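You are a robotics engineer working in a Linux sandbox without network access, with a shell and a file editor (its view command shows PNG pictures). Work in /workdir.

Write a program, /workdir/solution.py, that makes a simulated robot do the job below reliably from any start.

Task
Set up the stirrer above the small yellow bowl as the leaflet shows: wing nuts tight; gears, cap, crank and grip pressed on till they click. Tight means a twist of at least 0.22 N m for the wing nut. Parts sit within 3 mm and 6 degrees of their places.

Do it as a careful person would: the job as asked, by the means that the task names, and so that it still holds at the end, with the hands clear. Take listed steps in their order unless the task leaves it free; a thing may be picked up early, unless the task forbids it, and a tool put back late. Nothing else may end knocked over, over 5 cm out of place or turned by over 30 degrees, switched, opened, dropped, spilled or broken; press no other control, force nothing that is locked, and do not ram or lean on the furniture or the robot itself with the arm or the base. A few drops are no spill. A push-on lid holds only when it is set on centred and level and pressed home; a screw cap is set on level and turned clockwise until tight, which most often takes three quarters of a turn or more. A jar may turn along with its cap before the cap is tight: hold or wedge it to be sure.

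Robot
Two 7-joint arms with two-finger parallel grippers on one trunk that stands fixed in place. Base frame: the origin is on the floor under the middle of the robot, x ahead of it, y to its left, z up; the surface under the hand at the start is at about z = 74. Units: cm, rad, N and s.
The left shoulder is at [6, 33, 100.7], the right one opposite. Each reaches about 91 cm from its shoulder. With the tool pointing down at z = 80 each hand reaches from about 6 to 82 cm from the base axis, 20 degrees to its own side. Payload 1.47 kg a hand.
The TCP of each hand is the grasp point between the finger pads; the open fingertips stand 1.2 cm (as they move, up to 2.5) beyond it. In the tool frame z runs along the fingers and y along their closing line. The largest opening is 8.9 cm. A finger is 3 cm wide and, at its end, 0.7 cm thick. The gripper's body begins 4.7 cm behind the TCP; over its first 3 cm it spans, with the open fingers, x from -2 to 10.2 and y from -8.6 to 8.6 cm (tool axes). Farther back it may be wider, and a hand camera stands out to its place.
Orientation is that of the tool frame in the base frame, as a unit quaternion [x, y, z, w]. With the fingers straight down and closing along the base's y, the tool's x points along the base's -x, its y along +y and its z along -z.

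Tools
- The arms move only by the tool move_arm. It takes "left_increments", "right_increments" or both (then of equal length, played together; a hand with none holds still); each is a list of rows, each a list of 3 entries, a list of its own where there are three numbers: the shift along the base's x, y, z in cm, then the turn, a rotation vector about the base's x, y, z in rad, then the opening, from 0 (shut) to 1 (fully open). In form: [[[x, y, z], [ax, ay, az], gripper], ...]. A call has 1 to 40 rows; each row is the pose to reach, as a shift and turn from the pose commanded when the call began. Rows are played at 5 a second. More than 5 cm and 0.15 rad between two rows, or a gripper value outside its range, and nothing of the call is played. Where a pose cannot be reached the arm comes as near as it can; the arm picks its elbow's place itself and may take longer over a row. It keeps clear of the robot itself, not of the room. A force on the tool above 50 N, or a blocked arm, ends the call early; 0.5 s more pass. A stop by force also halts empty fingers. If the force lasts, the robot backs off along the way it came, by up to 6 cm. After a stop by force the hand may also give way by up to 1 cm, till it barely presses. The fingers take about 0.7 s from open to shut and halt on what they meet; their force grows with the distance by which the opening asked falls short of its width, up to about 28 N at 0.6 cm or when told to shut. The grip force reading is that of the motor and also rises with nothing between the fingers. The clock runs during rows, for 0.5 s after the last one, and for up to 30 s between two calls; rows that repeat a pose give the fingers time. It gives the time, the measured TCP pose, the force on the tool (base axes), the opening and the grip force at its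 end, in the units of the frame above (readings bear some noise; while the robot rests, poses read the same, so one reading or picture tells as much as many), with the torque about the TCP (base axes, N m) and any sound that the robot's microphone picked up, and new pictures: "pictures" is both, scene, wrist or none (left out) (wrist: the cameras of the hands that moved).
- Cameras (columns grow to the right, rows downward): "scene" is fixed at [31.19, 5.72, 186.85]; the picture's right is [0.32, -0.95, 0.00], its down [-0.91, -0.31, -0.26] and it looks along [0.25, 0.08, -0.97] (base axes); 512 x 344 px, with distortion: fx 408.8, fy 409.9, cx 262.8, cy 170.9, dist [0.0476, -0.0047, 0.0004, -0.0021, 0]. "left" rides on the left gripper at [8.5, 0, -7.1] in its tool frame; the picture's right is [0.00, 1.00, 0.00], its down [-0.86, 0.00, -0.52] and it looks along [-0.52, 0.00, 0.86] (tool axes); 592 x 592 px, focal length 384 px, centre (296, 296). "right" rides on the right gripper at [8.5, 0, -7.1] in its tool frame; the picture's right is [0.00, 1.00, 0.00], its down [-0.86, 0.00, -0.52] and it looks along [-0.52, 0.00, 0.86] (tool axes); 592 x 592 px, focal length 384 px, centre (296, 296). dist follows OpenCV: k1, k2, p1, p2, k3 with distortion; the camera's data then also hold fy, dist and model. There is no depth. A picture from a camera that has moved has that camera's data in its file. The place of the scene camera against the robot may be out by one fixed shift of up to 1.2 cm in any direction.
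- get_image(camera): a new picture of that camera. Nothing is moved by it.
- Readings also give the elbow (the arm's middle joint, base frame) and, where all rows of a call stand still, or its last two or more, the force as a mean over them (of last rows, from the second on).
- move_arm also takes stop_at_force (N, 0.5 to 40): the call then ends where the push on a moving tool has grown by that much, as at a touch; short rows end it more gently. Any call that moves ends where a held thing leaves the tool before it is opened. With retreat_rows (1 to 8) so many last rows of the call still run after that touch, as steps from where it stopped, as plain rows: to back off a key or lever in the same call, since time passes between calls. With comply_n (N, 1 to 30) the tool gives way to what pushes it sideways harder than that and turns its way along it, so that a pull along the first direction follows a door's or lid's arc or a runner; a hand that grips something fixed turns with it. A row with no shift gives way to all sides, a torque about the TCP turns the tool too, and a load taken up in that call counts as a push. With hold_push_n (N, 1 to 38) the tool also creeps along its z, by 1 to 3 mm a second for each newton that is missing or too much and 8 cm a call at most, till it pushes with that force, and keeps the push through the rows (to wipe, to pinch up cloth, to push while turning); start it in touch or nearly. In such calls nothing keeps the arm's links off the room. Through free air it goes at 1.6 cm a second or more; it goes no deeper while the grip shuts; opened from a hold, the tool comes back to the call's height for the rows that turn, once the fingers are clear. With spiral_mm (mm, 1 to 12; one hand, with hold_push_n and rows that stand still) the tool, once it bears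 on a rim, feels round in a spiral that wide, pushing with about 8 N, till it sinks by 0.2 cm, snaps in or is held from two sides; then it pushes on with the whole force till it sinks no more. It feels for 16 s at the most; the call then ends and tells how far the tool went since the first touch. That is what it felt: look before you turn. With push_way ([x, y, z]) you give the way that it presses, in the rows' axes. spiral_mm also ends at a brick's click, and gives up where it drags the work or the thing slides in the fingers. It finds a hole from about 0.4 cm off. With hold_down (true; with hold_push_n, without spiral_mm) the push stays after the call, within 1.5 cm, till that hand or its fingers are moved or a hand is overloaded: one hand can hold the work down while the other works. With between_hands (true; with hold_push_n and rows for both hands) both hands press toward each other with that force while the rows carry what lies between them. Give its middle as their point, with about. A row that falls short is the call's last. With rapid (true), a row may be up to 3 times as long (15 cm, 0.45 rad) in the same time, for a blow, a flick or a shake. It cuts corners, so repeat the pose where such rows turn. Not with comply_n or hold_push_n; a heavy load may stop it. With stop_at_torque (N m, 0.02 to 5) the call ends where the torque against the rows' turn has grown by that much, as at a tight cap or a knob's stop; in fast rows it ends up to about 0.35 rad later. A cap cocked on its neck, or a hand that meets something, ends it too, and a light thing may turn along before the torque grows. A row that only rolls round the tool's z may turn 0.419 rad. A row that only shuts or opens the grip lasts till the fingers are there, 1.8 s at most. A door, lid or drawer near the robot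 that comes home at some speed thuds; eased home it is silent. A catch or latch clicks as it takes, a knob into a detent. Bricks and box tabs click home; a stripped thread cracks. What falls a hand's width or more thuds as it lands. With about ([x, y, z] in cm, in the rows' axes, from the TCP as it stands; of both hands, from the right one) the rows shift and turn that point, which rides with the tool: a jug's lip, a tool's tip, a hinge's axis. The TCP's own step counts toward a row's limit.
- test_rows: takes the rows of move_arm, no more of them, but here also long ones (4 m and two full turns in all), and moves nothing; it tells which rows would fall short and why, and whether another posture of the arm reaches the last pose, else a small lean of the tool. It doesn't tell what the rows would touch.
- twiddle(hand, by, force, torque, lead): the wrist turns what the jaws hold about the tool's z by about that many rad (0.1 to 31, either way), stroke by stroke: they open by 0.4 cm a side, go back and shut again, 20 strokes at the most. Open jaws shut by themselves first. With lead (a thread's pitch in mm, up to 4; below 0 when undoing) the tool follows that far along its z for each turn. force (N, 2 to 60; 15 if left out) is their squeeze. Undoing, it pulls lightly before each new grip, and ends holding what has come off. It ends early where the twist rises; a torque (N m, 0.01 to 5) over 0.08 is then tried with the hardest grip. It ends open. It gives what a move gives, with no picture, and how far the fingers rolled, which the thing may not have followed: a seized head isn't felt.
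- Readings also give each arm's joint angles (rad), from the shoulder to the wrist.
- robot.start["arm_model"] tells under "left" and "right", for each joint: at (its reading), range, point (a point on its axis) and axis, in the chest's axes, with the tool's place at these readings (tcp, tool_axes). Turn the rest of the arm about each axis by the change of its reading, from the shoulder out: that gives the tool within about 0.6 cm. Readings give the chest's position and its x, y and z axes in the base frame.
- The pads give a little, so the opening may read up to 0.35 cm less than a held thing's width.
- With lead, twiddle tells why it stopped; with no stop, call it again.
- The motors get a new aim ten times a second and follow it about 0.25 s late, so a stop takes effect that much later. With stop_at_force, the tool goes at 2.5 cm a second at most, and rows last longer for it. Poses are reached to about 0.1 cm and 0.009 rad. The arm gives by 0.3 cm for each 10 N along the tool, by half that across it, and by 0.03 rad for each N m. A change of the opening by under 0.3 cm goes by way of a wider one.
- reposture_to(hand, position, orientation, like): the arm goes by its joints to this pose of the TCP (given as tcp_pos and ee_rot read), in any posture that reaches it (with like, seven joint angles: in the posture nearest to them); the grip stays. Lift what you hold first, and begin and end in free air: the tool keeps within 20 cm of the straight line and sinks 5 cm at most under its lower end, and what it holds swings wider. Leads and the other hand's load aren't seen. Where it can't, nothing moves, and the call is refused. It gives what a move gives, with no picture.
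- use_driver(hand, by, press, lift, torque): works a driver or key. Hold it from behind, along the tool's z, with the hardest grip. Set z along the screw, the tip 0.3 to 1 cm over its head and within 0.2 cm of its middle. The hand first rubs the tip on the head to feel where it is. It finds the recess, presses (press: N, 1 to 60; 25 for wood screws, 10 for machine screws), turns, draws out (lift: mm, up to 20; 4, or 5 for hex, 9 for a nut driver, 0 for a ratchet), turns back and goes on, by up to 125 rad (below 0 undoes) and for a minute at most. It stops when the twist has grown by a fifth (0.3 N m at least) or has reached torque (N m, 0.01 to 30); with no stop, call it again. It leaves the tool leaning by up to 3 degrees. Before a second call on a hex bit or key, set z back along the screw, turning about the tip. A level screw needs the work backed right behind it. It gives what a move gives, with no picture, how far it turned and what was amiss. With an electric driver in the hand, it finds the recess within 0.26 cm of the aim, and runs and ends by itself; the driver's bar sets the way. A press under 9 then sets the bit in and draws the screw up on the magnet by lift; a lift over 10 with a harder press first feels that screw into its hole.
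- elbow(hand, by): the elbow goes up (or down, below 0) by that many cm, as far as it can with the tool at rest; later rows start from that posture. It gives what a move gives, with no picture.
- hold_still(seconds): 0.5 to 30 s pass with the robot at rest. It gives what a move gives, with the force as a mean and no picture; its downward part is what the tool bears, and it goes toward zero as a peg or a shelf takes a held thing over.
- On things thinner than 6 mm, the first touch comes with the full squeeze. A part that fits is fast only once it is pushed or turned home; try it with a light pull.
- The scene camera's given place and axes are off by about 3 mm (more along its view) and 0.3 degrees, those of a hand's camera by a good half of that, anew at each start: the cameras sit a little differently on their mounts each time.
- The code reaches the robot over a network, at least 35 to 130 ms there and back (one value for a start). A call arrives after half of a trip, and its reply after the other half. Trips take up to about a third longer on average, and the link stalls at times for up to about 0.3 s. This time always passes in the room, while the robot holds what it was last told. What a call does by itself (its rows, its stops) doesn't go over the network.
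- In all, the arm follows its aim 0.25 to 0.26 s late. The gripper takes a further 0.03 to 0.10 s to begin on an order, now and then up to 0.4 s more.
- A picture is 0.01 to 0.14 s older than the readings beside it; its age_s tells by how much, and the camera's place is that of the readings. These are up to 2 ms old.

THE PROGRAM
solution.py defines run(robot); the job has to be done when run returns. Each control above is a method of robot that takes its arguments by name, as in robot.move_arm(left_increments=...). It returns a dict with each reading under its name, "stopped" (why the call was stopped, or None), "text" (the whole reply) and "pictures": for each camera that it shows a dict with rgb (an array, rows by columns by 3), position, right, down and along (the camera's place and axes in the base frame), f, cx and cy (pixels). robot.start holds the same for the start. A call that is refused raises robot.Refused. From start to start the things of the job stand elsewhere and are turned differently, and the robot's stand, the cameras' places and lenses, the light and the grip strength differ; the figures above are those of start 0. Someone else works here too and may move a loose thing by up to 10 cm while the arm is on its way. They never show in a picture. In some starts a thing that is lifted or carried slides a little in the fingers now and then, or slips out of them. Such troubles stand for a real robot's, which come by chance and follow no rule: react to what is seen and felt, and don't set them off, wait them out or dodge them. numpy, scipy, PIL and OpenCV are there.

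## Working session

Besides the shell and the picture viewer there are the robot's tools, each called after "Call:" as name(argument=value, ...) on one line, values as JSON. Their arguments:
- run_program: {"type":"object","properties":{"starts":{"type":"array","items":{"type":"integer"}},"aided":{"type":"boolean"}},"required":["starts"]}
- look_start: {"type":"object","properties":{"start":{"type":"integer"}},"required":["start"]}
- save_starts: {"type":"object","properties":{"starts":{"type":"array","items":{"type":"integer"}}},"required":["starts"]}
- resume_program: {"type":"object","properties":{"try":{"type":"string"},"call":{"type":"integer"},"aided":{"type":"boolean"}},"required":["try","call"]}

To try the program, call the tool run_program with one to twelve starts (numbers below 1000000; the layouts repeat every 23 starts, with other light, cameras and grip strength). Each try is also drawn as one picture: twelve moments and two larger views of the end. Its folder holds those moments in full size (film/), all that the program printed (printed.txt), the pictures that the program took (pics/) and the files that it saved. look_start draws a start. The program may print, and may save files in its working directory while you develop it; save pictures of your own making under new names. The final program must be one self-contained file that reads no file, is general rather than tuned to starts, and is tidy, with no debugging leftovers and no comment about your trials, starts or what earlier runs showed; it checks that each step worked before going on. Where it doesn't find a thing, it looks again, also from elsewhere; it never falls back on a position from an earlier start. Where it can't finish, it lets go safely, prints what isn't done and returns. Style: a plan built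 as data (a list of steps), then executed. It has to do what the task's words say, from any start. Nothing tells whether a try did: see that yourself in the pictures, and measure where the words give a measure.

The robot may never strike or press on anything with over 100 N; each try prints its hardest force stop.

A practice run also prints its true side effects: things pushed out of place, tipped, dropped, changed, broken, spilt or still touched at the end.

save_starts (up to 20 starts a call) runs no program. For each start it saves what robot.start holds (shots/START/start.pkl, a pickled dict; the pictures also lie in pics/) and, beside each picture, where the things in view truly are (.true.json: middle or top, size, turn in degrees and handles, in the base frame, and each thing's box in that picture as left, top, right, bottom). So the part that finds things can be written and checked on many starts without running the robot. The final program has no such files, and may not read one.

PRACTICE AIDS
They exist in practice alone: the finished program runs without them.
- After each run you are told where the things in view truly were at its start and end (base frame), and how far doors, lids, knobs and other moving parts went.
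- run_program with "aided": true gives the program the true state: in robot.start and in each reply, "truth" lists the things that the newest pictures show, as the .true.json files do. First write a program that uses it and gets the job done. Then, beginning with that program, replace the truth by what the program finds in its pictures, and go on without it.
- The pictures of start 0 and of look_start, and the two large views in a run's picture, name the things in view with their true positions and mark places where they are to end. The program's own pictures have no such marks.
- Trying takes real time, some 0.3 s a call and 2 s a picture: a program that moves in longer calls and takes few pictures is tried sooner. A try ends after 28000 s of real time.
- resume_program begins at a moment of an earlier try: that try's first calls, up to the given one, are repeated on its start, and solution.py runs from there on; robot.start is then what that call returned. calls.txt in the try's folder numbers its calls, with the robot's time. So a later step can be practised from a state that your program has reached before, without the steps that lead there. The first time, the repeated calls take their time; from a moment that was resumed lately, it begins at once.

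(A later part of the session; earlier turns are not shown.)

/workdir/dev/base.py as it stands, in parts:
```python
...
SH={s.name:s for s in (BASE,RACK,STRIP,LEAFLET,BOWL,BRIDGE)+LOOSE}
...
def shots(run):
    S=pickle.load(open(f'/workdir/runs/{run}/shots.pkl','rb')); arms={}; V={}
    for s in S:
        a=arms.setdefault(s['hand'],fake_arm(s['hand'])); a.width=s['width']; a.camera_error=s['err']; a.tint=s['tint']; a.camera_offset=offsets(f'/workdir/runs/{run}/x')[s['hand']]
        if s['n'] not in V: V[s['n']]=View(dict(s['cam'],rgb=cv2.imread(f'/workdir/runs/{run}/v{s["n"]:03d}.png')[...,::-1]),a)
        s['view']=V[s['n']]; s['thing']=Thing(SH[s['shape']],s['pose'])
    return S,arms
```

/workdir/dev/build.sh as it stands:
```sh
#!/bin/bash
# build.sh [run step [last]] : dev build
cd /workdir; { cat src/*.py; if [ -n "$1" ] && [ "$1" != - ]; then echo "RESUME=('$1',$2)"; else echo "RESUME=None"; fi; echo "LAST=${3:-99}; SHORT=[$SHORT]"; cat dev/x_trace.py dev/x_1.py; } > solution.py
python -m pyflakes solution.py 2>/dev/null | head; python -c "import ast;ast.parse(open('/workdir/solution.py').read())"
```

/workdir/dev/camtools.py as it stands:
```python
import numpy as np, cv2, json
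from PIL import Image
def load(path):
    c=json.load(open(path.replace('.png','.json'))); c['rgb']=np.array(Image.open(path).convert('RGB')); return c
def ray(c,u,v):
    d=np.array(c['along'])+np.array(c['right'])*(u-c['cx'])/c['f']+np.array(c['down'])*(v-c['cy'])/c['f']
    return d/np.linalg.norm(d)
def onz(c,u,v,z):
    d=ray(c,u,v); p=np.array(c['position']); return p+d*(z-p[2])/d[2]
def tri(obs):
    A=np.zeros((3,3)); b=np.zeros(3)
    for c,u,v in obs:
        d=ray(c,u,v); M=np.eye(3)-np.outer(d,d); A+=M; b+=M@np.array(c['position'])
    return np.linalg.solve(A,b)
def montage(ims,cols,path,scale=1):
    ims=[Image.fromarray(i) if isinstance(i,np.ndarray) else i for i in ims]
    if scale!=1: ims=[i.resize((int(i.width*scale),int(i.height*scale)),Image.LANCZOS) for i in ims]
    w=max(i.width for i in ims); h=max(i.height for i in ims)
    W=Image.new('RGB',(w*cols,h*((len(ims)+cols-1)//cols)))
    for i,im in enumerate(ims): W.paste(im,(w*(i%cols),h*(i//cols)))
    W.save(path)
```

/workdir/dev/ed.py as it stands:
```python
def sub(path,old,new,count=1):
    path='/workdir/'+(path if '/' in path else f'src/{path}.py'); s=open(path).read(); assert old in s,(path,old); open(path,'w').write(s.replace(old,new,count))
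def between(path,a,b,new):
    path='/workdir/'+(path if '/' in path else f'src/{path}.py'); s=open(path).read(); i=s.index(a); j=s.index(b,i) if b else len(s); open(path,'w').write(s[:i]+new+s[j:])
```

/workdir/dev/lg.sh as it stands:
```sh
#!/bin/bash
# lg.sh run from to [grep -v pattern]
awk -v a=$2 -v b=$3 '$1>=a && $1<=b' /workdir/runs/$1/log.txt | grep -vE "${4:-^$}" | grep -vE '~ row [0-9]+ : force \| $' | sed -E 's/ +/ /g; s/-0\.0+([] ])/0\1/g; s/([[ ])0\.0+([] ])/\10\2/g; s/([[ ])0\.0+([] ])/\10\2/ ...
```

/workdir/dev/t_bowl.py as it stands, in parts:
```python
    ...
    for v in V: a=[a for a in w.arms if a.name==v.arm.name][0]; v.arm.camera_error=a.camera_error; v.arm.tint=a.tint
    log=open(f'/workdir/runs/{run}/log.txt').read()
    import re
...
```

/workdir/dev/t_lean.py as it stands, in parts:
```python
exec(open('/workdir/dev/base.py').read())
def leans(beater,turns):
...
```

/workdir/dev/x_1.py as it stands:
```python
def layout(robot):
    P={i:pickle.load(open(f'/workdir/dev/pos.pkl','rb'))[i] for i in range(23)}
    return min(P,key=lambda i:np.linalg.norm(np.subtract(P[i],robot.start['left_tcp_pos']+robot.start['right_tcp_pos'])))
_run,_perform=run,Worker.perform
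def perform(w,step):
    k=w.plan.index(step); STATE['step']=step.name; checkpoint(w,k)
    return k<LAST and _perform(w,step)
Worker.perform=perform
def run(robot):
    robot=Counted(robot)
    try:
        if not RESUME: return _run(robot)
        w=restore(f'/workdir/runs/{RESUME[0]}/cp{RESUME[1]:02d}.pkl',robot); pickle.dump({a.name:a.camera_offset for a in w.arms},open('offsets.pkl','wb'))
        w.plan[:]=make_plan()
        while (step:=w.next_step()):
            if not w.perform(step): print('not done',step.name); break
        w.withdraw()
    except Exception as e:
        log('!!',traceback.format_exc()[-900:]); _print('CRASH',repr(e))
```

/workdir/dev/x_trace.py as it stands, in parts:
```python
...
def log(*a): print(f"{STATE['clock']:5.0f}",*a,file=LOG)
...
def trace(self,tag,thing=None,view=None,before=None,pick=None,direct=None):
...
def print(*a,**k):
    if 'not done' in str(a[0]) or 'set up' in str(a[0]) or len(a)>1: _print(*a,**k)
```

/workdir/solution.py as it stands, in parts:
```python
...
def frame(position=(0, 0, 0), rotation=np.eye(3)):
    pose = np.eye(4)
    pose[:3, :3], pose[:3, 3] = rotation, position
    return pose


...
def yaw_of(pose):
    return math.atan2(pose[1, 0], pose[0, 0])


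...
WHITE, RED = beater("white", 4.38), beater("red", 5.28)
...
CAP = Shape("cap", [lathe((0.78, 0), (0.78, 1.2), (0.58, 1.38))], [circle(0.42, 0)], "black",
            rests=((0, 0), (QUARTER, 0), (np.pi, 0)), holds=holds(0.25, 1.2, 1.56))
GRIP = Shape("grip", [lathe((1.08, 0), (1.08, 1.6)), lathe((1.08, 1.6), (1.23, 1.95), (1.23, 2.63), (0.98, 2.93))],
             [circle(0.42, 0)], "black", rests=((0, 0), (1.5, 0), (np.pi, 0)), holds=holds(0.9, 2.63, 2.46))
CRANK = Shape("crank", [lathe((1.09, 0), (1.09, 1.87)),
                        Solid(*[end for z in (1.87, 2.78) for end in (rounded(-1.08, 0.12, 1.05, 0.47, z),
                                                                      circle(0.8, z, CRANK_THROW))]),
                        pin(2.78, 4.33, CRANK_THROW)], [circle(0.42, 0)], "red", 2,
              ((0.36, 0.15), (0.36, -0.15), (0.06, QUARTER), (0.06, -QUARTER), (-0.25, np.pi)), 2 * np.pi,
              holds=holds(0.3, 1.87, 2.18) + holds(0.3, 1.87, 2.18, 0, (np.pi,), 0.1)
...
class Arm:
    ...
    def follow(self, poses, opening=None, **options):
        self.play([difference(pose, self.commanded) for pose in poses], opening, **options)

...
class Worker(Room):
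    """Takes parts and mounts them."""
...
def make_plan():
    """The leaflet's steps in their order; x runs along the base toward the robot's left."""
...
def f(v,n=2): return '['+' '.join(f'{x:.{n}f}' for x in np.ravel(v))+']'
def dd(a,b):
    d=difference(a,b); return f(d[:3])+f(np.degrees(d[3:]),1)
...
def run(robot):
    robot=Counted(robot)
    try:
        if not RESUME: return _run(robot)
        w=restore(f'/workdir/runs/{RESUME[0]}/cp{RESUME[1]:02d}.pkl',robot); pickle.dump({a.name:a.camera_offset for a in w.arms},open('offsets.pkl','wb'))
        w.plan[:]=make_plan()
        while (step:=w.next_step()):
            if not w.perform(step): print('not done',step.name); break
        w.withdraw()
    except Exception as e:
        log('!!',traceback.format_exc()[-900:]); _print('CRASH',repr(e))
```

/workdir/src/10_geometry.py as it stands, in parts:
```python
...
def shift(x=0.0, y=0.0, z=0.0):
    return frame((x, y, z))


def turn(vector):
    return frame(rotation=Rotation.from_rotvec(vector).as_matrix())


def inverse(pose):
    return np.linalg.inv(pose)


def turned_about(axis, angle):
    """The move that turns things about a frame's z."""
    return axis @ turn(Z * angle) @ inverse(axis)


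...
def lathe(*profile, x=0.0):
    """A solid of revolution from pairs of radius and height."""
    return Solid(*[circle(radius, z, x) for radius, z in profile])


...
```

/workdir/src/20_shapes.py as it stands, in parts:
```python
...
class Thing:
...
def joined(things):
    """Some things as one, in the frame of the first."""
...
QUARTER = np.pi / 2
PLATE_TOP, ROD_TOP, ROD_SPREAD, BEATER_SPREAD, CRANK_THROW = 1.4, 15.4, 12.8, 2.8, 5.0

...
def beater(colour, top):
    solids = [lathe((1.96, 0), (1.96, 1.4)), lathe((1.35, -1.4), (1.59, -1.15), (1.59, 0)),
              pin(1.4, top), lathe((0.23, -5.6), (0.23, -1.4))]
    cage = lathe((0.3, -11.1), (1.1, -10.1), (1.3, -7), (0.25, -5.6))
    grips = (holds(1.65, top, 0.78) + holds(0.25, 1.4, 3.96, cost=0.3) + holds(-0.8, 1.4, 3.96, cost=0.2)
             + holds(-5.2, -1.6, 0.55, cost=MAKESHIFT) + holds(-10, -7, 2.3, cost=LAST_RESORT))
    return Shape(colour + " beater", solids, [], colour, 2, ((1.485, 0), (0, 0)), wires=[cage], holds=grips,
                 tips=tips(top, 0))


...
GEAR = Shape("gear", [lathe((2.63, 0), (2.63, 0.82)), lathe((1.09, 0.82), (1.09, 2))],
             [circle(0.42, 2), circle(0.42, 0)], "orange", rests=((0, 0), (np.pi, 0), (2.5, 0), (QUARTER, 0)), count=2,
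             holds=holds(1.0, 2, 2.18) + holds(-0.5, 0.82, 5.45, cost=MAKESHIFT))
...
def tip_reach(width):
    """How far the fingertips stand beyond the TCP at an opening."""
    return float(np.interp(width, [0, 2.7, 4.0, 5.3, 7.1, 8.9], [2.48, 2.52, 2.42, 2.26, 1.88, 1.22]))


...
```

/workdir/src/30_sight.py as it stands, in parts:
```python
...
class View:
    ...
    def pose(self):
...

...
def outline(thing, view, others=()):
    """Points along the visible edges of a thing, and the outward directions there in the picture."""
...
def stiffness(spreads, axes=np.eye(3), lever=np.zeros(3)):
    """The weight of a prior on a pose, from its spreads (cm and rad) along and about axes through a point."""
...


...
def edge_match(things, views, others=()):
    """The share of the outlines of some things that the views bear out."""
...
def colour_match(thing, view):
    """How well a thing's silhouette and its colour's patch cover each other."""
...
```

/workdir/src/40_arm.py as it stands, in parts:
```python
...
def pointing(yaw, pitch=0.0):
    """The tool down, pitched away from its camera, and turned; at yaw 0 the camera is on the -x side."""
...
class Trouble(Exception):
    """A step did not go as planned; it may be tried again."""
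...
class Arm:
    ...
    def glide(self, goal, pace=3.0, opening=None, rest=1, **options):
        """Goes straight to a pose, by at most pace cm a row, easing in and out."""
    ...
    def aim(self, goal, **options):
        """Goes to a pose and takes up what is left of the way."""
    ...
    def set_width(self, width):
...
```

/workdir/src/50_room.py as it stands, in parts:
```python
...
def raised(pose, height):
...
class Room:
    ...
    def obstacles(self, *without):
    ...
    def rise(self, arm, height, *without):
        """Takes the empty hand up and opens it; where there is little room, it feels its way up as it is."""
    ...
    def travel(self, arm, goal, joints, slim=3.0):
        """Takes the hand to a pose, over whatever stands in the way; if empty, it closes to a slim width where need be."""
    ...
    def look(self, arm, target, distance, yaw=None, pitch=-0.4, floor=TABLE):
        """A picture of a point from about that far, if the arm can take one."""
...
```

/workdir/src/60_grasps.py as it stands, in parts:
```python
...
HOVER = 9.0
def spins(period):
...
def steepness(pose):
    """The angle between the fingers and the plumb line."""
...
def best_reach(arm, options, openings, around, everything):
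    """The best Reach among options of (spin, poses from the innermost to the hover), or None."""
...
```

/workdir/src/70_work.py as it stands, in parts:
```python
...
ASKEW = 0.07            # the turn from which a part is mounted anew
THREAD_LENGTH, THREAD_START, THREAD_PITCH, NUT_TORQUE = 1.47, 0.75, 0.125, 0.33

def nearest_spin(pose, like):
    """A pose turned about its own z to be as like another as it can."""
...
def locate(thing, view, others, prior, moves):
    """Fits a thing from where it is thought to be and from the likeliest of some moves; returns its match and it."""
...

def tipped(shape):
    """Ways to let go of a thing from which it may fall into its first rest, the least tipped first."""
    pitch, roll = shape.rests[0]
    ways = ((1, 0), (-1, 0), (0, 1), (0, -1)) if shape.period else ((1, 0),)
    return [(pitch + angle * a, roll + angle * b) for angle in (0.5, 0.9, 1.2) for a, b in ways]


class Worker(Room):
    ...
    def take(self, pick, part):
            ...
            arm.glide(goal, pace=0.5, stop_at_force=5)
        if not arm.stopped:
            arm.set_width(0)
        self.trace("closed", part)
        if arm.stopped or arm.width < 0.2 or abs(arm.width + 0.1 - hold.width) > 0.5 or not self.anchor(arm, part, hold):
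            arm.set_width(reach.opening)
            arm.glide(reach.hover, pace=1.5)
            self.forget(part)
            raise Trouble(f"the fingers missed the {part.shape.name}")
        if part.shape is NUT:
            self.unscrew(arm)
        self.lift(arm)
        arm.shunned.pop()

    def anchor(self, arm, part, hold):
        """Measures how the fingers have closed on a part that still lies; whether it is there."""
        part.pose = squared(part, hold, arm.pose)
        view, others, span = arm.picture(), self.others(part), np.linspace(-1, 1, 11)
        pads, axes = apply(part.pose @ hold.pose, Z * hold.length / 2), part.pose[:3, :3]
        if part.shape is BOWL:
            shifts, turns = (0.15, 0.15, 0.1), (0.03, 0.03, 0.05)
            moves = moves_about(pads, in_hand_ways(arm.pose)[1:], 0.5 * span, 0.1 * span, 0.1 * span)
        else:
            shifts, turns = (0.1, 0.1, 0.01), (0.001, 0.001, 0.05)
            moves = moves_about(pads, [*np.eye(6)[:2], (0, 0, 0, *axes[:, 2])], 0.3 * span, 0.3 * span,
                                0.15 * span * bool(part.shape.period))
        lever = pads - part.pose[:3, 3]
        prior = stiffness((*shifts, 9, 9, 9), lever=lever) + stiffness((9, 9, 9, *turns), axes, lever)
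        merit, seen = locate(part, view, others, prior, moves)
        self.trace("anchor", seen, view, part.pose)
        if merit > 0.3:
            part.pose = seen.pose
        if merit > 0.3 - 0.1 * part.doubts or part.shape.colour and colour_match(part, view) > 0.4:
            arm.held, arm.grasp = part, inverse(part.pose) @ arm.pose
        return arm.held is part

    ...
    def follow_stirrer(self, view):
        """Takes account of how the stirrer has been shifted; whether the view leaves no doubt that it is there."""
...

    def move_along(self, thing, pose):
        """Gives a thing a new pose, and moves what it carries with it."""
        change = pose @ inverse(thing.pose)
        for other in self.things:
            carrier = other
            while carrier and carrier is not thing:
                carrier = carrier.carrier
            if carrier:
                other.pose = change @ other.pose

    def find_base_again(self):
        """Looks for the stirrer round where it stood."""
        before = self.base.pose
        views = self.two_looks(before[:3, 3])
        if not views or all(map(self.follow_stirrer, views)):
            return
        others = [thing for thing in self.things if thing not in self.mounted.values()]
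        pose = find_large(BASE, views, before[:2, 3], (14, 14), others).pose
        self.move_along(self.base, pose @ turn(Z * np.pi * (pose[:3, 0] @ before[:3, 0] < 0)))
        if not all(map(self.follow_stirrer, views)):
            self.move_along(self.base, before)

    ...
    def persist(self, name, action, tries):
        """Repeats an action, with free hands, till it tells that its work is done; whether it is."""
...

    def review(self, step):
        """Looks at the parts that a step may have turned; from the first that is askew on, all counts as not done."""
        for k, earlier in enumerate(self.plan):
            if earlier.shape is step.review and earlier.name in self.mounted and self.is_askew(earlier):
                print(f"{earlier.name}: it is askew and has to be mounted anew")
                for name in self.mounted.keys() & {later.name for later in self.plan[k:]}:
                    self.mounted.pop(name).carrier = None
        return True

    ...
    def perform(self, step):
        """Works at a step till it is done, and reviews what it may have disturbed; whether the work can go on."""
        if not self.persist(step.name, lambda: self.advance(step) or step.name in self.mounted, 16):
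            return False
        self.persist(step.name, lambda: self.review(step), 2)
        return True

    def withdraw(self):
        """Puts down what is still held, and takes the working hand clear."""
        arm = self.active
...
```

View /workdir/pics/a.png

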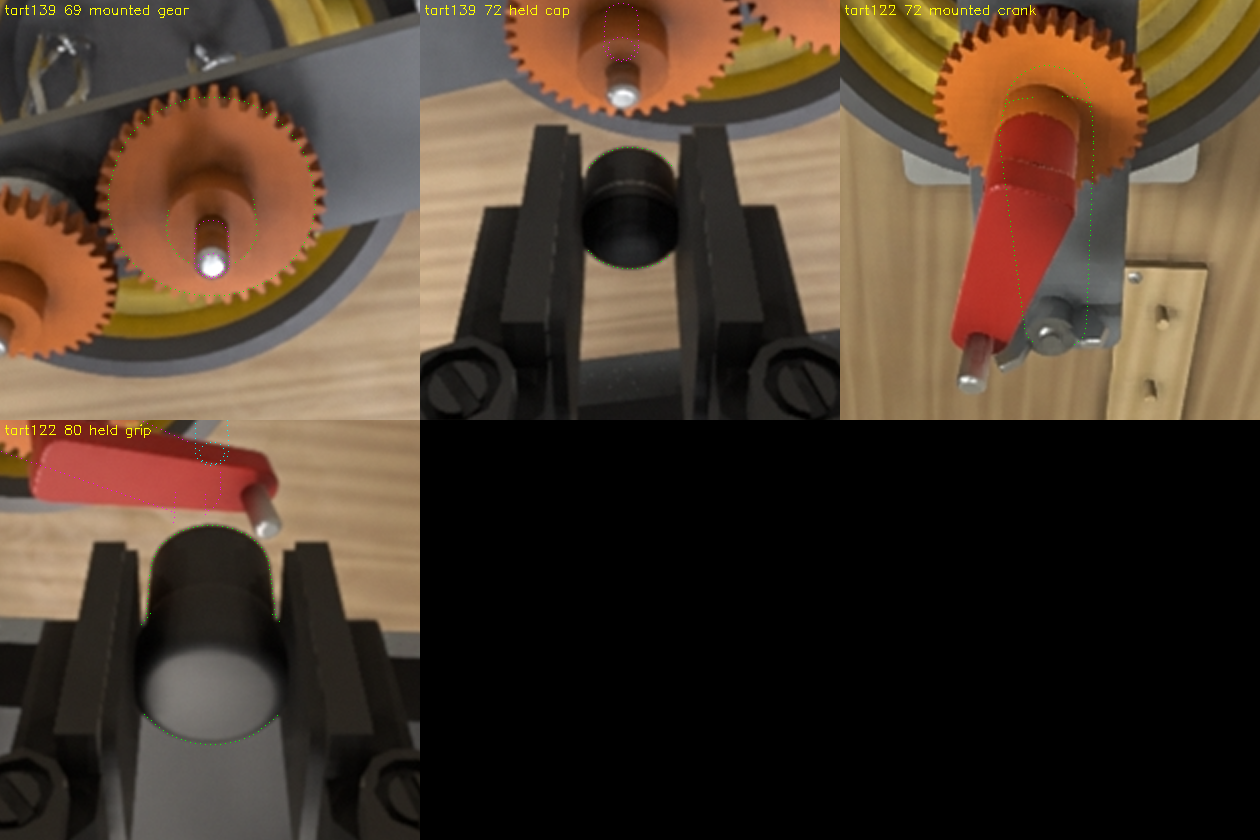

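```bash
cd /workdir; export OMP_NUM_THREADS=1 OPENBLAS_NUM_THREADS=1; cp -r src src_old9; cat > dev/t_anchor.py <<'E'
exec(open('/workdir/dev/base.py').read())
out=[]
for run in sys.argv[1:]:
    S=shots(run)[0]; log=open(f'/workdir/runs/{run}/log.txt').read().splitlines()
    for sh in S:
        if sh['tag']!='anchor': continue
        v=sh['view']; v.arm.camera_error=sh['err']; v.arm.tint=sh['tint']
        T=[Thing(SH[n],p) for n,p in sh['things']]; t=Thing(sh['thing'].shape,sh['before'])
        O=[x for x in T if np.abs(x.pose-t.pose).max()>1e-6]
        k=next(i for i,l in enumerate(log) if l.endswith(f"#{sh['n']}") and 'anchor' in l)
        missed=any('fingers missed' in l for l in log[k:k+4])
        out.append((len(outline(t,v,O)[0]),run,sh['n'],sh['shape'],round(edge_match([sh['thing']],[v],O),2),round(colour_match(t,v),2) if t.shape.colour else None,missed))
out.sort(key=lambda o:o[0])
for o in out[:10]: print(o)
print('missed'); [print(o) for o in out if o[-1]]
print(len(out))
E
python dev/t_anchor.py $(ls runs | grep -E '^02[589]_')
```

```text
(0, '029_start144', 56, 'red beater', np.float64(0.0), np.float64(0.0), True)
(12, '025_start100', 60, 'red beater', np.float64(0.33), np.float64(0.66), False)
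(13, '028_start123', 60, 'spacer', np.float64(0.49), np.float64(0.91), False)
(14, '028_start123', 105, 'red beater', np.float64(0.31), np.float64(0.83), False)
(17, '025_start114', 64, 'red beater', np.float64(0.46), np.float64(0.51), False)
(17, '029_start139', 52, 'white beater', np.float64(0.4), np.float64(0.16), False)
(21, '028_start123', 67, 'spacer', np.float64(0.53), np.float64(0.88), False)
(21, '029_start150', 52, 'white beater', np.float64(0.54), np.float64(0.56), False)
(23, '029_start147', 59, 'red beater', np.float64(0.48), np.float64(0.61), False)
(24, '029_start139', 50, 'white beater', np.float64(0.11), np.float64(0.31), True)
missed
(0, '029_start144', 56, 'red beater', np.float64(0.0), np.float64(0.0), True)
(24, '029_start139', 50, 'white beater', np.float64(0.11), np.float64(0.31), True)
472
```

```bash
cd /workdir; export OMP_NUM_THREADS=1 OPENBLAS_NUM_THREADS=1; cat dev/ed.py; cat > /tmp/e1.py <<'E'
from ed import *
sub('70_work','''        if merit > 0.3 - 0.1 * part.doubts or part.shape.colour and colour_match(part, view) > 0.4:
''','''        hidden = len(outline(part, view, others)[0]) < 30
        if hidden or merit > 0.3 - 0.1 * part.doubts or part.shape.colour and colour_match(part, view) > 0.4:
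''')
between('70_work','    def move_along(self, thing, pose):','    def find_base_again','''    def borne_by(self, thing):
        """A thing and all that it carries."""
        return [thing] + [each for other in self.things if other.carrier is thing for each in self.borne_by(other)]

    def move_along(self, thing, pose):
        """Gives a thing a new pose, and moves what it carries with it."""
        change = pose @ inverse(thing.pose)
        for other in self.borne_by(thing):
            other.pose = change @ other.pose

''')
sub('70_work','''def tipped(shape):''','''def wedgings(beater):
    """The moves by which a beater may have turned in the bridge, or turned and tipped over its flange's edge."""
    edges = [beater.pose @ spin @ shift(x=FLANGE) for spin in spins(np.pi / 8)]
    leans = [np.eye(4)] + [edge @ turn(Y * angle) @ inverse(edge) for edge in edges for angle in (0.2, 0.3)]
    return np.array([lean @ turned_about(beater.pose, angle) for lean in leans for angle in np.arange(-0.5, 0.51, 0.1)])


def tipped(shape):''')
sub('20_shapes','''PLATE_TOP, ROD_TOP, ROD_SPREAD, BEATER_SPREAD, CRANK_THROW = 1.4, 15.4, 12.8, 2.8, 5.0''',
'''PLATE_TOP, ROD_TOP, ROD_SPREAD, BEATER_SPREAD, FLANGE, CRANK_THROW = 1.4, 15.4, 12.8, 2.8, 1.96, 5.0''')
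sub('20_shapes','lathe((1.96, 0), (1.96, 1.4))','lathe((FLANGE, 0), (FLANGE, 1.4))')
open('/workdir/src/60_grasps.py','a').write('''

def reach_high_side(arm, gear, around):
    """The best Reach from which the shut fingertips press on the raised side of a leaning gear, or None."""
    raised_side, options = math.atan2(gear.pose[2, 1], gear.pose[2, 0]), []
    for aside, side, pitch in itertools.product((0, 0.4, -0.4, 0.8, -0.8), (1, -1), (0, 0.4, -0.4, 0.8, -0.8)):
        tool = (gear.pose @ turn(Z * (raised_side + aside)) @ shift(2.65, 0, 1.2) @ pointing(side * QUARTER, pitch)
                @ shift(-1.5 * np.sign(pitch), 0, -tip_reach(0)))
        options.append((np.eye(4), [tool @ shift(z=-back) for back in (0, 2, 5, HOVER)]))
    return best_reach(arm, options, (0.0,), around, around)


''')
sub('70_work','''    def review(self, step):''','''    def press_upright(self, gear, upright):
        """Presses the raised side of a leaning gear down with the fingertips, till it is level."""
        reaches = [(reach_high_side(arm, gear, self.obstacles()), arm) for arm in self.arms]
        reach, arm = min(reaches, key=lambda way: way[0].cost if way[0] else np.inf)
        if not reach:
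            raise Trouble("the gear is out of reach")
        self.trace(f"right {arm.name} cost {reach.cost:.2f} steep {steepness(reach.pose):.2f}")
        arm.shunned.append(reach.pose)
        self.travel(arm, reach.hover, reach.joints, 0)
        arm.set_width(0)
        arm.aim(reach.pose @ shift(z=-1), pace=1, stop_at_force=5)
        if not arm.stopped:
            arm.glide(raised(upright @ inverse(gear.pose) @ reach.pose, -0.4), pace=0.2, stop_at_force=10)
        self.trace("righted", gear)
        arm.glide(arm.pose @ shift(z=-HOVER), pace=1.5)
        self.rise(arm, 3)

    def check_beaters(self):
        """Looks down on the geared beaters, and rights one that is wedged aslant in the bridge."""
        view = self.look(self.active, self.mounted["bridge"].heart + 4 * Z, 22, pitch=-0.5)
        gears = [thing for thing in self.mounted.values() if thing.shape is GEAR]
        for gear in gears if view and self.follow_stirrer(view) else ():
            beater, upright = gear.carrier, gear.pose
            stack, before = self.borne_by(beater), beater.pose
            others = [thing for thing in self.things if thing not in stack]
            seen = locate(joined(stack), view, others, stiffness((0.07, 0.07, 0.03, 0.02, 0.02, 0.1)), wedgings(beater))[1]
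            self.trace("lean", Thing(beater.shape, seen.pose), view, before)
            if seen.pose[2, 2] < math.cos(WEDGED):
                self.move_along(beater, seen.pose)
                try:
                    self.press_upright(gear, nearest_spin(upright, gear.pose))
                finally:
                    self.move_along(beater, nearest_spin(before, seen.pose))
                raise Trouble(f"the {beater.shape.name} stood aslant")
        return True

    def review(self, step):''')
sub('70_work','''        self.persist(step.name, lambda: self.review(step), 2)
        return True
''','''        self.persist(step.name, lambda: self.review(step), 2)
        if step.finish == "press":
            self.persist(step.name, self.check_beaters, 4)
        return True
''')
sub('70_work','''THREAD_LENGTH, THREAD_START,''','''WEDGED = 0.14           # the lean from which a beater counts as wedged
THREAD_LENGTH, THREAD_START,''')
E
tail -c 200 src/60_grasps.py | cat -A | tail -4; PYTHONPATH=dev python /tmp/e1.py; dev/build.sh; tail -25 src/60_grasps.py; cat dev/x_force.py; cat dev/cp.py
```

```text
def sub(path,old,new,count=1):
    path='/workdir/'+(path if '/' in path else f'src/{path}.py'); s=open(path).read(); assert old in s,(path,old); open(path,'w').write(s.replace(old,new,count))
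def between(path,a,b,new):
    path='/workdir/'+(path if '/' in path else f'src/{path}.py'); s=open(path).read(); i=s.index(a); j=s.index(b,i) if b else len(s); open(path,'w').write(s[:i]+new+s[j:])
    everything.cloud = np.vstack([everything.cloud, around.cloud])$
    return best_reach(arm, options, (0.0,), around, everything)$
$
$
    for quarters, pitch in itertools.product(range(4), (0, 0.4, -0.4, 0.8, -0.8, 1.1, -1.1)):
        tool = pointing(math.atan2(way[1], way[0]) + quarters * QUARTER, pitch)
        tool = frame(cloud.mean(0) - apply(tool, fingertips).mean(0)) @ tool
        points = apply(tool, fingertips)
        tool = frame(way * ((cloud @ way).min() - (points @ way).max() - 0.6)
                     + Z * (cloud[:, 2].min() - points[:, 2].min() + 0.3)) @ tool
        path = [frame(share * step - 0.5 * Z) @ tool for share in (0.25, 0.5, 0.75, 1)]
        options.append((np.eye(4), [tool, *path, tool @ shift(z=-4), tool @ shift(z=-HOVER)]))
    everything = Obstacles([thing])
    everything.cloud = np.vstack([everything.cloud, around.cloud])
    return best_reach(arm, options, (0.0,), around, everything)




def reach_high_side(arm, gear, around):
    """The best Reach from which the shut fingertips press on the raised side of a leaning gear, or None."""
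    raised_side, options = math.atan2(gear.pose[2, 1], gear.pose[2, 0]), []
    for aside, side, pitch in itertools.product((0, 0.4, -0.4, 0.8, -0.8), (1, -1), (0, 0.4, -0.4, 0.8, -0.8)):
        tool = (gear.pose @ turn(Z * (raised_side + aside)) @ shift(2.65, 0, 1.2) @ pointing(side * QUARTER, pitch)
                @ shift(-1.5 * np.sign(pitch), 0, -tip_reach(0)))
        options.append((np.eye(4), [tool @ shift(z=-back) for back in (0, 2, 5, HOVER)]))
    return best_reach(arm, options, (0.0,), around, around)



DROPS={8:{'cap':(-10.5,7.5,4.5,0.9),'grip':(-24,6,12,1.0)},
       7:{'left wing nut':(-28,10,7,1.2),'right wing nut':(-30,8,10,1.0)},
       0:{'left spacer':(0,1,11,0.0),'right rim clamp':(-28,14,10,1.2)},
       10:{'left gear':(-30,8,11,1.2),'cap':(-30,8,10,1.0),'crank':(-30,6,12,1.2)},
       4:{'left pillar':(-28,4,12,0.8),'left rim clamp':(1,0,10,0.0),'right gear':(-30,0,14,1.0)}}
ASK={13:('bridge','right rim clamp'),22:('right wing nut','left rim clamp')}
_mount,_ask=Worker.mount,Worker.is_askew
def mount(w,arm,step):
    L=STATE.setdefault('L',layout(w.robot)); spec=DROPS.get(L,{}).pop(step.name,None)
    if not spec: return _mount(w,arm,step)
    x,y,z,pitch=spec; part=arm.held; spot=apply(w.base.pose,(x,y,z)); around=w.obstacles(); best=None
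    for p in (pitch,pitch*.8,pitch*.5,0):
      for yaw,sg in itertools.product(np.arange(12)*np.pi/6,(1,-1)):
        tool=pointing(yaw,sg*p); tool=frame(spot-Thing(part.shape,tool@inverse(arm.grasp)).heart)@tool
        r=best_reach(arm,[(np.eye(4),[tool,tool@shift(z=-3),raised(tool@shift(z=-3),4)])],openings_for(arm.width),around,around)
        if r and (not best or r.cost<best.cost): best=r
      if best: break
    if not best: log('no drop'); return _mount(w,arm,step)
    w.travel(arm,best.hover,best.joints); arm.glide(best.pose); log('DROP',step.name,f(part.heart,1))
    w.let_go(arm,best.opening,4); w.forget(part); raise Trouble('dropped on purpose')
def ask(w,step):
    L=STATE.setdefault('L',layout(w.robot)); r=_ask(w,step)
    if ASK.get(L)==(STATE['step'],step.name): ASK.pop(L); log('FORCED'); return True
    return r
Worker.mount,Worker.is_askew=mount,ask
exec(open('/workdir/dev/base.py').read())
import time
ALL=dict(SH); ALL[POST.name]=POST
def restore(run,k):
    class Loader(pickle.Unpickler):
        def persistent_load(s,p): return None if p[0]=='robot' else make_plan() if p[0]=='plan' else ALL[p[1]] if p[0]=='shape' else globals()[p[1]]
    w,_=Loader(open(f'/workdir/runs/{run}/cp{k:02d}.pkl','rb')).load(); w.trace=lambda *a,**k:None
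    return w
def show(w):
    for t in w.things: print(' ',t.shape.name,t.heart.round(1),'z',t.pose[:3,2].round(2),'yaw %.0f'%np.degrees(yaw_of(t.pose)),'m %.2f'%t.merit,'on' if t.carrier else '')
```

```bash
cd /workdir; export OMP_NUM_THREADS=1 OPENBLAS_NUM_THREADS=1; python - <<'E'
import re
p='/workdir/src/60_grasps.py'; s=open(p).read(); s=s.replace('everything)\n\n\n\n\ndef reach_high','everything)\n\n\ndef reach_high'); open(p,'w').write(s)
p='/workdir/dev/x_1.py'; s=open(p).read()
s=s.replace("        w.plan[:]=make_plan()\n","        w.plan[:]=make_plan()\n        if 'PRE' in globals(): PRE(w)\n"); open(p,'w').write(s)
E
cat > dev/x_pre1.py <<'E'
def PRE(w):
    w.persist('pre',w.check_beaters,4)
E
dev/build.sh 029_start139 14 15; cat dev/x_pre1.py >> solution.py; sed -n '534,538p' runs/029_start139/calls.txt | cut -c1-150
```

```text
534 1028.4 s move_arm
535 1029.5 s move_arm
536 1029.6 s get_image
537 1032.9 s reposture_to
538 1033.0 s get_image
```

Call:
resume_program(try="029_start139", call=536, aided=true)

```text
start 139: the program ran to its end; ended at 1108 s after 43 calls; force stops 0; side effects: none; picture: runs/030_start139/film.png
truly, at the start (base frame, cm): stirrer base middle [62.9, 22.0, 81.7], turned -85.0 degrees; small folding bowl middle [44.5, 55.1, 78.1], turned 139.0 degrees; stirrer bridge middle [34.4, 20.9, 74.6], turned -90.0 degrees; red beater middle [71.0, 51.3, 75.7], turned -91.0 degrees; long pillar middle [72.9, -13.4, 78.1], turned -120.0 degrees; rim clamp middle [71.1, -6.2, 74.5], turned -156.0 degrees; short spacer middle [40.3, -23.9, 75.1], turned -117.0 degrees; white beater middle [46.3, 36.7, 75.7], turned 5.0 degrees; long pillar middle [63.0, -26.8, 75.0], turned -178.0 degrees; rim clamp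 middle [52.6, 1.0, 74.5], turned 70.0 degrees; short spacer middle [41.2, 8.9, 75.1], turned -166.0 degrees; wing nut middle [46.0, 23.0, 75.1], turned 92.0 degrees; wing nut middle [69.8, 1.5, 75.1], turned -70.0 degrees; beater gear middle [47.3, 15.8, 75.0], turned 97.0 degrees; beater gear middle [41.2, 1.0, 75.0], turned 155.0 degrees; spindle cap middle [34.5, -25.6, 74.7], turned -116.0 degrees
truly, at the end (base frame, cm): stirrer base middle [63.0, 22.3, 81.7], turned -86.0 degrees; small folding bowl middle [62.9, 22.4, 79.5], turned 115.0 degrees; stirrer bridge middle [63.0, 22.3, 87.3], turned -86.0 degrees; red beater middle [63.1, 19.5, 84.9], turned 6.0 degrees; long pillar middle [62.1, 35.1, 79.5], turned -144.0 degrees; white beater middle [62.8, 25.1, 84.4], turned 35.0 degrees; wing nut middle [62.1, 35.0, 89.0], turned -86.0 degrees; wing nut middle [43.0, 6.1, 74.9], turned 71.0 degrees; beater gear middle [63.1, 19.5, 90.5], turned 0.0 degrees; beater gear middle [60.1, 21.7, 76.8], turned 149.0 degrees; spindle cap middle [62.8, 25.1, 92.1], turned -56.0 degrees; stirrer crank middle [49.6, -14.9, 75.6], turned -146.0 degrees
not done crank
```

```bash
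cd /workdir; TQ=1 dev/lg.sh 030_start139 0 1200 | head -40; ls runs/030_start139
```

```text
1035 T stirrer base [63.0, 22.3, 81.7] -86.0 0
1035 T small folding bowl [62.9, 22.4, 79.5] 115.0 0
1035 T stirrer bridge [63.0, 22.3, 87.3] -86.0 0
1035 T red beater [63.2, 19.5, 84.9] 49.0 0
1035 T rim clamp [64.0, 10.8, 84.0] 91.0 1
1035 T short spacer [64.0, 9.5, 85.6] -92.0 0
1035 T white beater [62.8, 25.1, 84.4] 36.0 0
1035 T rim clamp [62.1, 33.8, 84.0] -86.0 0
1035 T short spacer [62.0, 35.0, 85.6] -129.0 0
1035 T wing nut [62.1, 35.0, 89.0] -86.0 0
1035 T beater gear [63.2, 19.0, 93.7] 107.0 29
1035 T beater gear [60.5, 21.8, 77.2] 161.0 147
1035 stirrer .28 799 [ .16 .19 0. -.01]
1035 lean white beater d[0 -.03 0][.5 -.2 -1.0] edge .33 col .74 #1
1035 lean red beater d[.10 -.11 .58][11.6 13.0 7.7] edge .03 col 0 #1
1035 right left cost .26 steep .27
1048 righted gear w 0 F[.4 .1 .7] T[-.01 .01 .01]
1051 !! the red beater stood aslant
1052 T red beater [63.1, 19.5, 84.9] 6.0 0
1052 T white beater [62.8, 25.1, 84.4] 35.0 0
1052 T beater gear [63.1, 19.5, 90.5] 0 0
1052 T beater gear [60.1, 21.7, 76.8] 149.0 180
1052 stirrer .30 803 [-.01 .03 0. -0. ]
1052 lean white beater d[.02 -.04 0][.6 -.2 -.9] edge .36 col .76 #2
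1052 lean red beater d[-.04 0 0][-.9 -.7 -.9] edge .22 col 0 #2
1052 == cp14 call 546 cap
1052 route .3 cap left True hold 0 cost .26 steep 0 open 3.6 at [34.6 -25.6 74.0]
1057 hover cap d[-.01 .03 0][0 0 0] edge .79 col .88 #3
1064 closed cap w 1.58 F[-.1 0 .1] T[-.02 0 .02]
1064 anchor cap d[.02 .03 0][0 0 0] edge .58 col .88 #4
1072 T spindle cap [62.9, 25.1, 97.6] -56.0 0
1072 held cap d[.03 -.01 -.04][0 0 0] edge .77 col .90 #5
1072 stirrer .33 812 [ .03 .05 -0. -0. ]
1072 carrier tips d[.03 -.02 0][0 0 0] edge .44 #5
1078 above cap d[.04 -.04 .01][-.1 -.1 -.1] w 1.58 F[.1 -.8 -.4] T[-.03 .04 .04]
1080 RAW stopped in row 7 (left hand): the force on the tool changed by as much as was asked; the commanded pose now lies on the r
1080 sunk cap d[.04 0 .35][-.1 -.1 -.1] w 1.58 F[-.2 -.3 .7] T[0 -.01 .01]
1083 sunk cap d[.04 -.05 .36][-.1 -.1 -.1] w 1.58 F[-.3 .1 1.6] T[0 0 .02]
1086 sunk cap d[-.02 .01 .36][-.1 -.1 .4] w 1.58 F[-.1 -1.0 1.2] T[.05 .01 .03]
1089 sunk cap d[-.04 -.05 .37][-.1 0 -.1] w 1.58 F[-.9 0 .9] T[0 .02 -.01]
calls.txt
cp14.pkl
cp15.pkl
film
film.png
log.txt
offsets.pkl
pics
printed.txt
shots.pkl
solution.py
v001.png
v002.png
v003.png
v004.png
v005.png
v006.png
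v007.png
```

```bash
cd /workdir; cat > dev/x_cock.py <<'E'
_let=Worker.let_go; COCKED=set(); RNG=np.random.default_rng(int(time.time()*1000)%2**31)
def let(w,arm,opening,height):
    s=STATE['step']
    if arm.snapped and arm.held and arm.held.shape in (GEAR,CAP,CRANK,GRIP) and s not in COCKED and s in('left gear','right gear','cap','crank','grip'):
        COCKED.add(s); b=w.mounted['white beater' if s in('left gear','cap') else 'red beater']
        out=0 if b.shape is WHITE else np.pi
        yaw=yaw_of(w.base.pose)+out+RNG.uniform(-2.0,2.0); edge=frame(b.pose[:3,3])@turn(Z*yaw)@shift(x=FLANGE); start=arm.pose; held=arm.held.pose
        arm.follow([edge@turn(Y*a)@inverse(edge)@start for a in np.r_[np.linspace(0.02,0.27,14),0.27]],stop_at_force=7)
        log('COCK',s,f'{np.degrees(yaw):.0f}',dd(arm.pose,start),f(arm.force,1),f(arm.torque))
        part=arm.held; _let(w,arm,opening,height); part.pose=held
    else: _let(w,arm,opening,height)
Worker.let_go=let
E
dev/build.sh; cat dev/x_cock.py >> solution.py
```

```text
(no output)
```

Call:
run_program(starts=[153,154,155,156], aided=true)

```text
start 153: the program ran to its end; ended at 1235 s after 667 calls; force stops 0; side effects: none; picture: runs/031_start153/film.png
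truly, at the start (base frame, cm): stirrer base middle [54.3, 18.9, 81.7], turned -90.0 degrees; small folding bowl middle [44.2, 59.1, 78.1], turned 159.0 degrees; stirrer bridge middle [38.6, 13.1, 74.6], turned -82.0 degrees; red beater middle [75.6, 42.6, 75.7], turned 100.0 degrees; long pillar middle [29.7, 2.6, 78.1], turned -93.0 degrees; rim clamp middle [78.7, -17.1, 74.5], turned 74.0 degrees; short spacer middle [70.7, 7.5, 75.1], turned -168.0 degrees; white beater middle [74.0, 31.5, 75.7], turned 144.0 degrees; long pillar middle [58.2, -7.2, 78.1], turned -109.0 degrees; rim clamp middle [36.9, -19.9, 74.5], turned 131.0 degrees; short spacer middle [38.4, -13.7, 75.1], turned -58.0 degrees; wing nut middle [68.9, 1.0, 75.1], turned 14.0 degrees; wing nut middle [76.3, -9.5, 75.1], turned 150.0 degrees; beater gear middle [44.4, -31.0, 75.0], turned -121.0 degrees; beater gear middle [49.5, -2.1, 75.0], turned 157.0 degrees; spindle cap middle [45.5, -21.0, 74.7], turned 106.0 degrees
truly, at the end (base frame, cm): stirrer base middle [54.3, 19.0, 81.7], turned -90.0 degrees; small folding bowl middle [54.3, 18.9, 79.5], turned 113.0 degrees; stirrer bridge middle [54.3, 19.0, 87.3], turned 90.0 degrees; red beater middle [54.3, 16.2, 84.9], turned -92.0 degrees; long pillar middle [54.3, 6.1, 79.5], turned -10.0 degrees; rim clamp middle [54.3, 7.5, 84.0], turned 91.0 degrees; short spacer middle [54.3, 6.1, 85.6], turned -159.0 degrees; white beater middle [54.2, 21.8, 84.4], turned -136.0 degrees; long pillar middle [54.2, 31.8, 79.5], turned -65.0 degrees; rim clamp middle [54.2, 30.5, 84.0], turned -89.0 degrees; wing nut middle [54.2, 31.8, 89.0], turned -31.0 degrees; wing nut middle [54.3, 6.2, 89.0], turned 150.0 degrees; beater gear middle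 [54.3, 16.2, 90.3], turned 151.0 degrees; beater gear middle [54.2, 21.8, 90.3], turned 135.0 degrees; spindle cap middle [54.2, 21.8, 92.1], turned 131.0 degrees; stirrer crank middle [55.5, 14.2, 93.5], turned -59.0 degrees
the stirrer is set up

start 154: the program ran to its end; ended at 1156 s after 569 calls; force stops 0; side effects: none; picture: runs/031_start154/film.png
truly, at the start (base frame, cm): stirrer base middle [51.6, 27.1, 81.7], turned 89.0 degrees; small folding bowl middle [47.6, 65.6, 78.1], turned -104.0 degrees; stirrer bridge middle [34.2, 26.7, 74.6], turned -91.0 degrees; red beater middle [70.7, 29.2, 75.7], turned 146.0 degrees; long pillar middle [47.4, -28.2, 78.1], turned -167.0 degrees; rim clamp middle [76.0, -6.0, 74.5], turned -9.0 degrees; short spacer middle [73.4, -14.6, 75.1], turned 46.0 degrees; white beater middle [71.9, 42.7, 75.7], turned 154.0 degrees; long pillar middle [68.9, 3.6, 78.1], turned -96.0 degrees; rim clamp middle [65.8, 15.0, 74.5], turned 11.0 degrees; short spacer middle [48.0, -5.3, 75.1], turned 150.0 degrees; wing nut middle [61.9, -24.1, 75.1], turned 136.0 degrees; wing nut middle [30.4, 1.2, 75.1], turned -93.0 degrees; beater gear middle [40.9, 1.1, 75.0], turned -40.0 degrees; beater gear middle [53.2, 3.5, 75.0], turned -124.0 degrees; spindle cap middle [69.5, -3.8, 74.7], turned -62.0 degrees
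truly, at the end (base frame, cm): stirrer base middle [51.6, 27.1, 81.7], turned 89.0 degrees; small folding bowl middle [51.6, 27.2, 79.5], turned 90.0 degrees; stirrer bridge middle [51.7, 27.2, 87.3], turned 89.0 degrees; red beater middle [51.6, 24.3, 84.9], turned -54.0 degrees; long pillar middle [51.4, 14.4, 79.5], turned 129.0 degrees; rim clamp middle [51.5, 15.6, 84.0], turned 88.0 degrees; white beater middle [51.7, 30.1, 84.4], turned -84.0 degrees; long pillar middle [52.0, 39.9, 79.5], turned -90.0 degrees; rim clamp middle [51.9, 38.6, 84.0], turned -91.0 degrees; wing nut middle [51.4, 14.3, 89.0], turned -162.0 degrees; wing nut middle [51.9, 39.9, 89.0], turned -22.0 degrees; beater gear middle [51.6, 24.3, 90.3], turned 4.0 degrees; beater gear middle [51.7, 30.1, 90.3], turned -127.0 degrees; spindle cap middle [51.7, 30.1, 92.1], turned 26.0 degrees; stirrer crank middle [53.0, 22.4, 93.5], turned -54.0 degrees; crank grip middle [54.5, 20.3, 95.7], turned -84.0 degrees
the stirrer is set up

start 155: the program ran to its end; ended at 1192 s after 640 calls; force stops 0; side effects: none; picture: runs/031_start155/film.png
truly, at the start (base frame, cm): stirrer base middle [54.7, 21.9, 81.7], turned 87.0 degrees; small folding bowl middle [45.8, 51.7, 78.1], turned -1.0 degrees; stirrer bridge middle [36.6, 23.5, 74.6], turned -92.0 degrees; red beater middle [69.5, 23.5, 75.8], turned -179.0 degrees; long pillar middle [70.1, 8.1, 78.1], turned 75.0 degrees; rim clamp middle [78.0, -11.0, 74.5], turned 138.0 degrees; short spacer middle [65.9, 13.1, 75.1], turned 169.0 degrees; white beater middle [63.9, 66.6, 75.6], turned 164.0 degrees; long pillar middle [71.5, -12.6, 75.0], turned -60.0 degrees; rim clamp middle [53.7, -22.7,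 74.5], turned 88.0 degrees; short spacer middle [34.8, -24.7, 75.1], turned -144.0 degrees; wing nut middle [34.0, -12.6, 75.1], turned -18.0 degrees; wing nut middle [58.7, -31.6, 75.1], turned -23.0 degrees; beater gear middle [41.5, -2.2, 75.0], turned -98.0 degrees; beater gear middle [43.9, -14.7, 75.0], turned -31.0 degrees; spindle cap middle [34.1, -3.9, 74.7], turned -178.0 degrees
truly, at the end (base frame, cm): stirrer base middle [54.7, 21.8, 81.7], turned 87.0 degrees; small folding bowl middle [54.5, 21.9, 79.5], turned -23.0 degrees; stirrer bridge middle [54.6, 21.9, 87.3], turned -93.0 degrees; long pillar middle [55.4, 34.6, 79.5], turned 175.0 degrees; rim clamp middle [55.4, 33.3, 84.0], turned -92.0 degrees; wing nut middle [55.4, 34.6, 89.0], turned -171.0 degrees; wing nut middle [54.0, 9.1, 89.0], turned 20.0 degrees; beater gear middle [54.8, 24.8, 90.3], turned -96.0 degrees; beater gear middle [55.2, 18.9, 90.8], turned 17.0 degrees; spindle cap middle [54.8, 24.8, 92.1], turned -122.0 degrees; stirrer crank middle [55.6, 16.3, 93.7], turned -98.0 degrees; crank grip middle [55.7, 13.5, 95.7], turned 159.0 degrees
the stirrer is set up

start 156: the program ran to its end; ended at 281 s after 141 calls; force stops 0; side effects: none; picture: runs/031_start156/film.png
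truly, at the start (base frame, cm): stirrer base middle [64.1, 23.6, 81.7], turned 90.0 degrees; small folding bowl middle [45.5, 56.4, 78.1], turned -113.0 degrees; stirrer bridge middle [42.2, 25.6, 74.6], turned -97.0 degrees; red beater middle [67.3, 65.6, 75.7], turned 114.0 degrees; long pillar middle [57.5, -7.6, 78.1], turned 139.0 degrees; rim clamp middle [51.6, -1.2, 74.5], turned -121.0 degrees; short spacer middle [42.1, -6.7, 75.1], turned -26.0 degrees; white beater middle [73.6, 45.8, 75.7], turned -2.0 degrees; long pillar middle [47.6, -14.9, 78.1], turned -96.0 degrees; rim clamp middle [41.7, 4.4, 74.5], turned 65.0 degrees; short spacer middle [50.3, 10.8, 75.1], turned 43.0 degrees; wing nut middle [74.1, -4.1, 75.1], turned 103.0 degrees; wing nut middle [56.9, -13.2, 75.1], turned -154.0 degrees; beater gear middle [44.2, -26.6, 75.0], turned -72.0 degrees; beater gear middle [57.1, -20.9, 75.0], turned 1.0 degrees; spindle cap middle [79.2, -14.9, 74.7], turned -146.0 degrees
truly, at the end (base frame, cm): stirrer base middle [64.1, 23.6, 81.7], turned 90.0 degrees; small folding bowl middle [64.1, 23.7, 79.5], turned 154.0 degrees; stirrer bridge middle [42.2, 25.6, 74.6], turned -97.0 degrees; red beater middle [67.3, 65.6, 75.7], turned 114.0 degrees; long pillar middle [57.5, -7.6, 78.1], turned 139.0 degrees; rim clamp middle [51.6, -1.2, 74.5], turned -121.0 degrees; short spacer middle [42.1, -6.7, 75.1], turned -26.0 degrees; white beater middle [73.6, 45.8, 75.7], turned -2.0 degrees; long pillar middle [47.6, -14.9, 78.1], turned -96.0 degrees; rim clamp middle [41.7, 4.4, 74.5], turned 65.0 degrees; short spacer middle [50.3, 10.8, 75.1], turned 43.0 degrees; beater gear middle [44.2, -26.6, 75.0], turned -72.0 degrees; stirrer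 crank middle [67.0, -11.8, 76.3], turned -150.0 degrees; crank grip middle [50.1, 23.1, 75.4], turned -111.0 degrees; leaflet middle [89.6, 13.8, 87.3], turned -93.0 degrees
not done: bowl, left pillar, right pillar, left rim clamp, right rim clamp, left spacer, right spacer, bridge, left wing nut, right wing nut, white beater, red beater, left gear, right gear, cap, crank, grip
```

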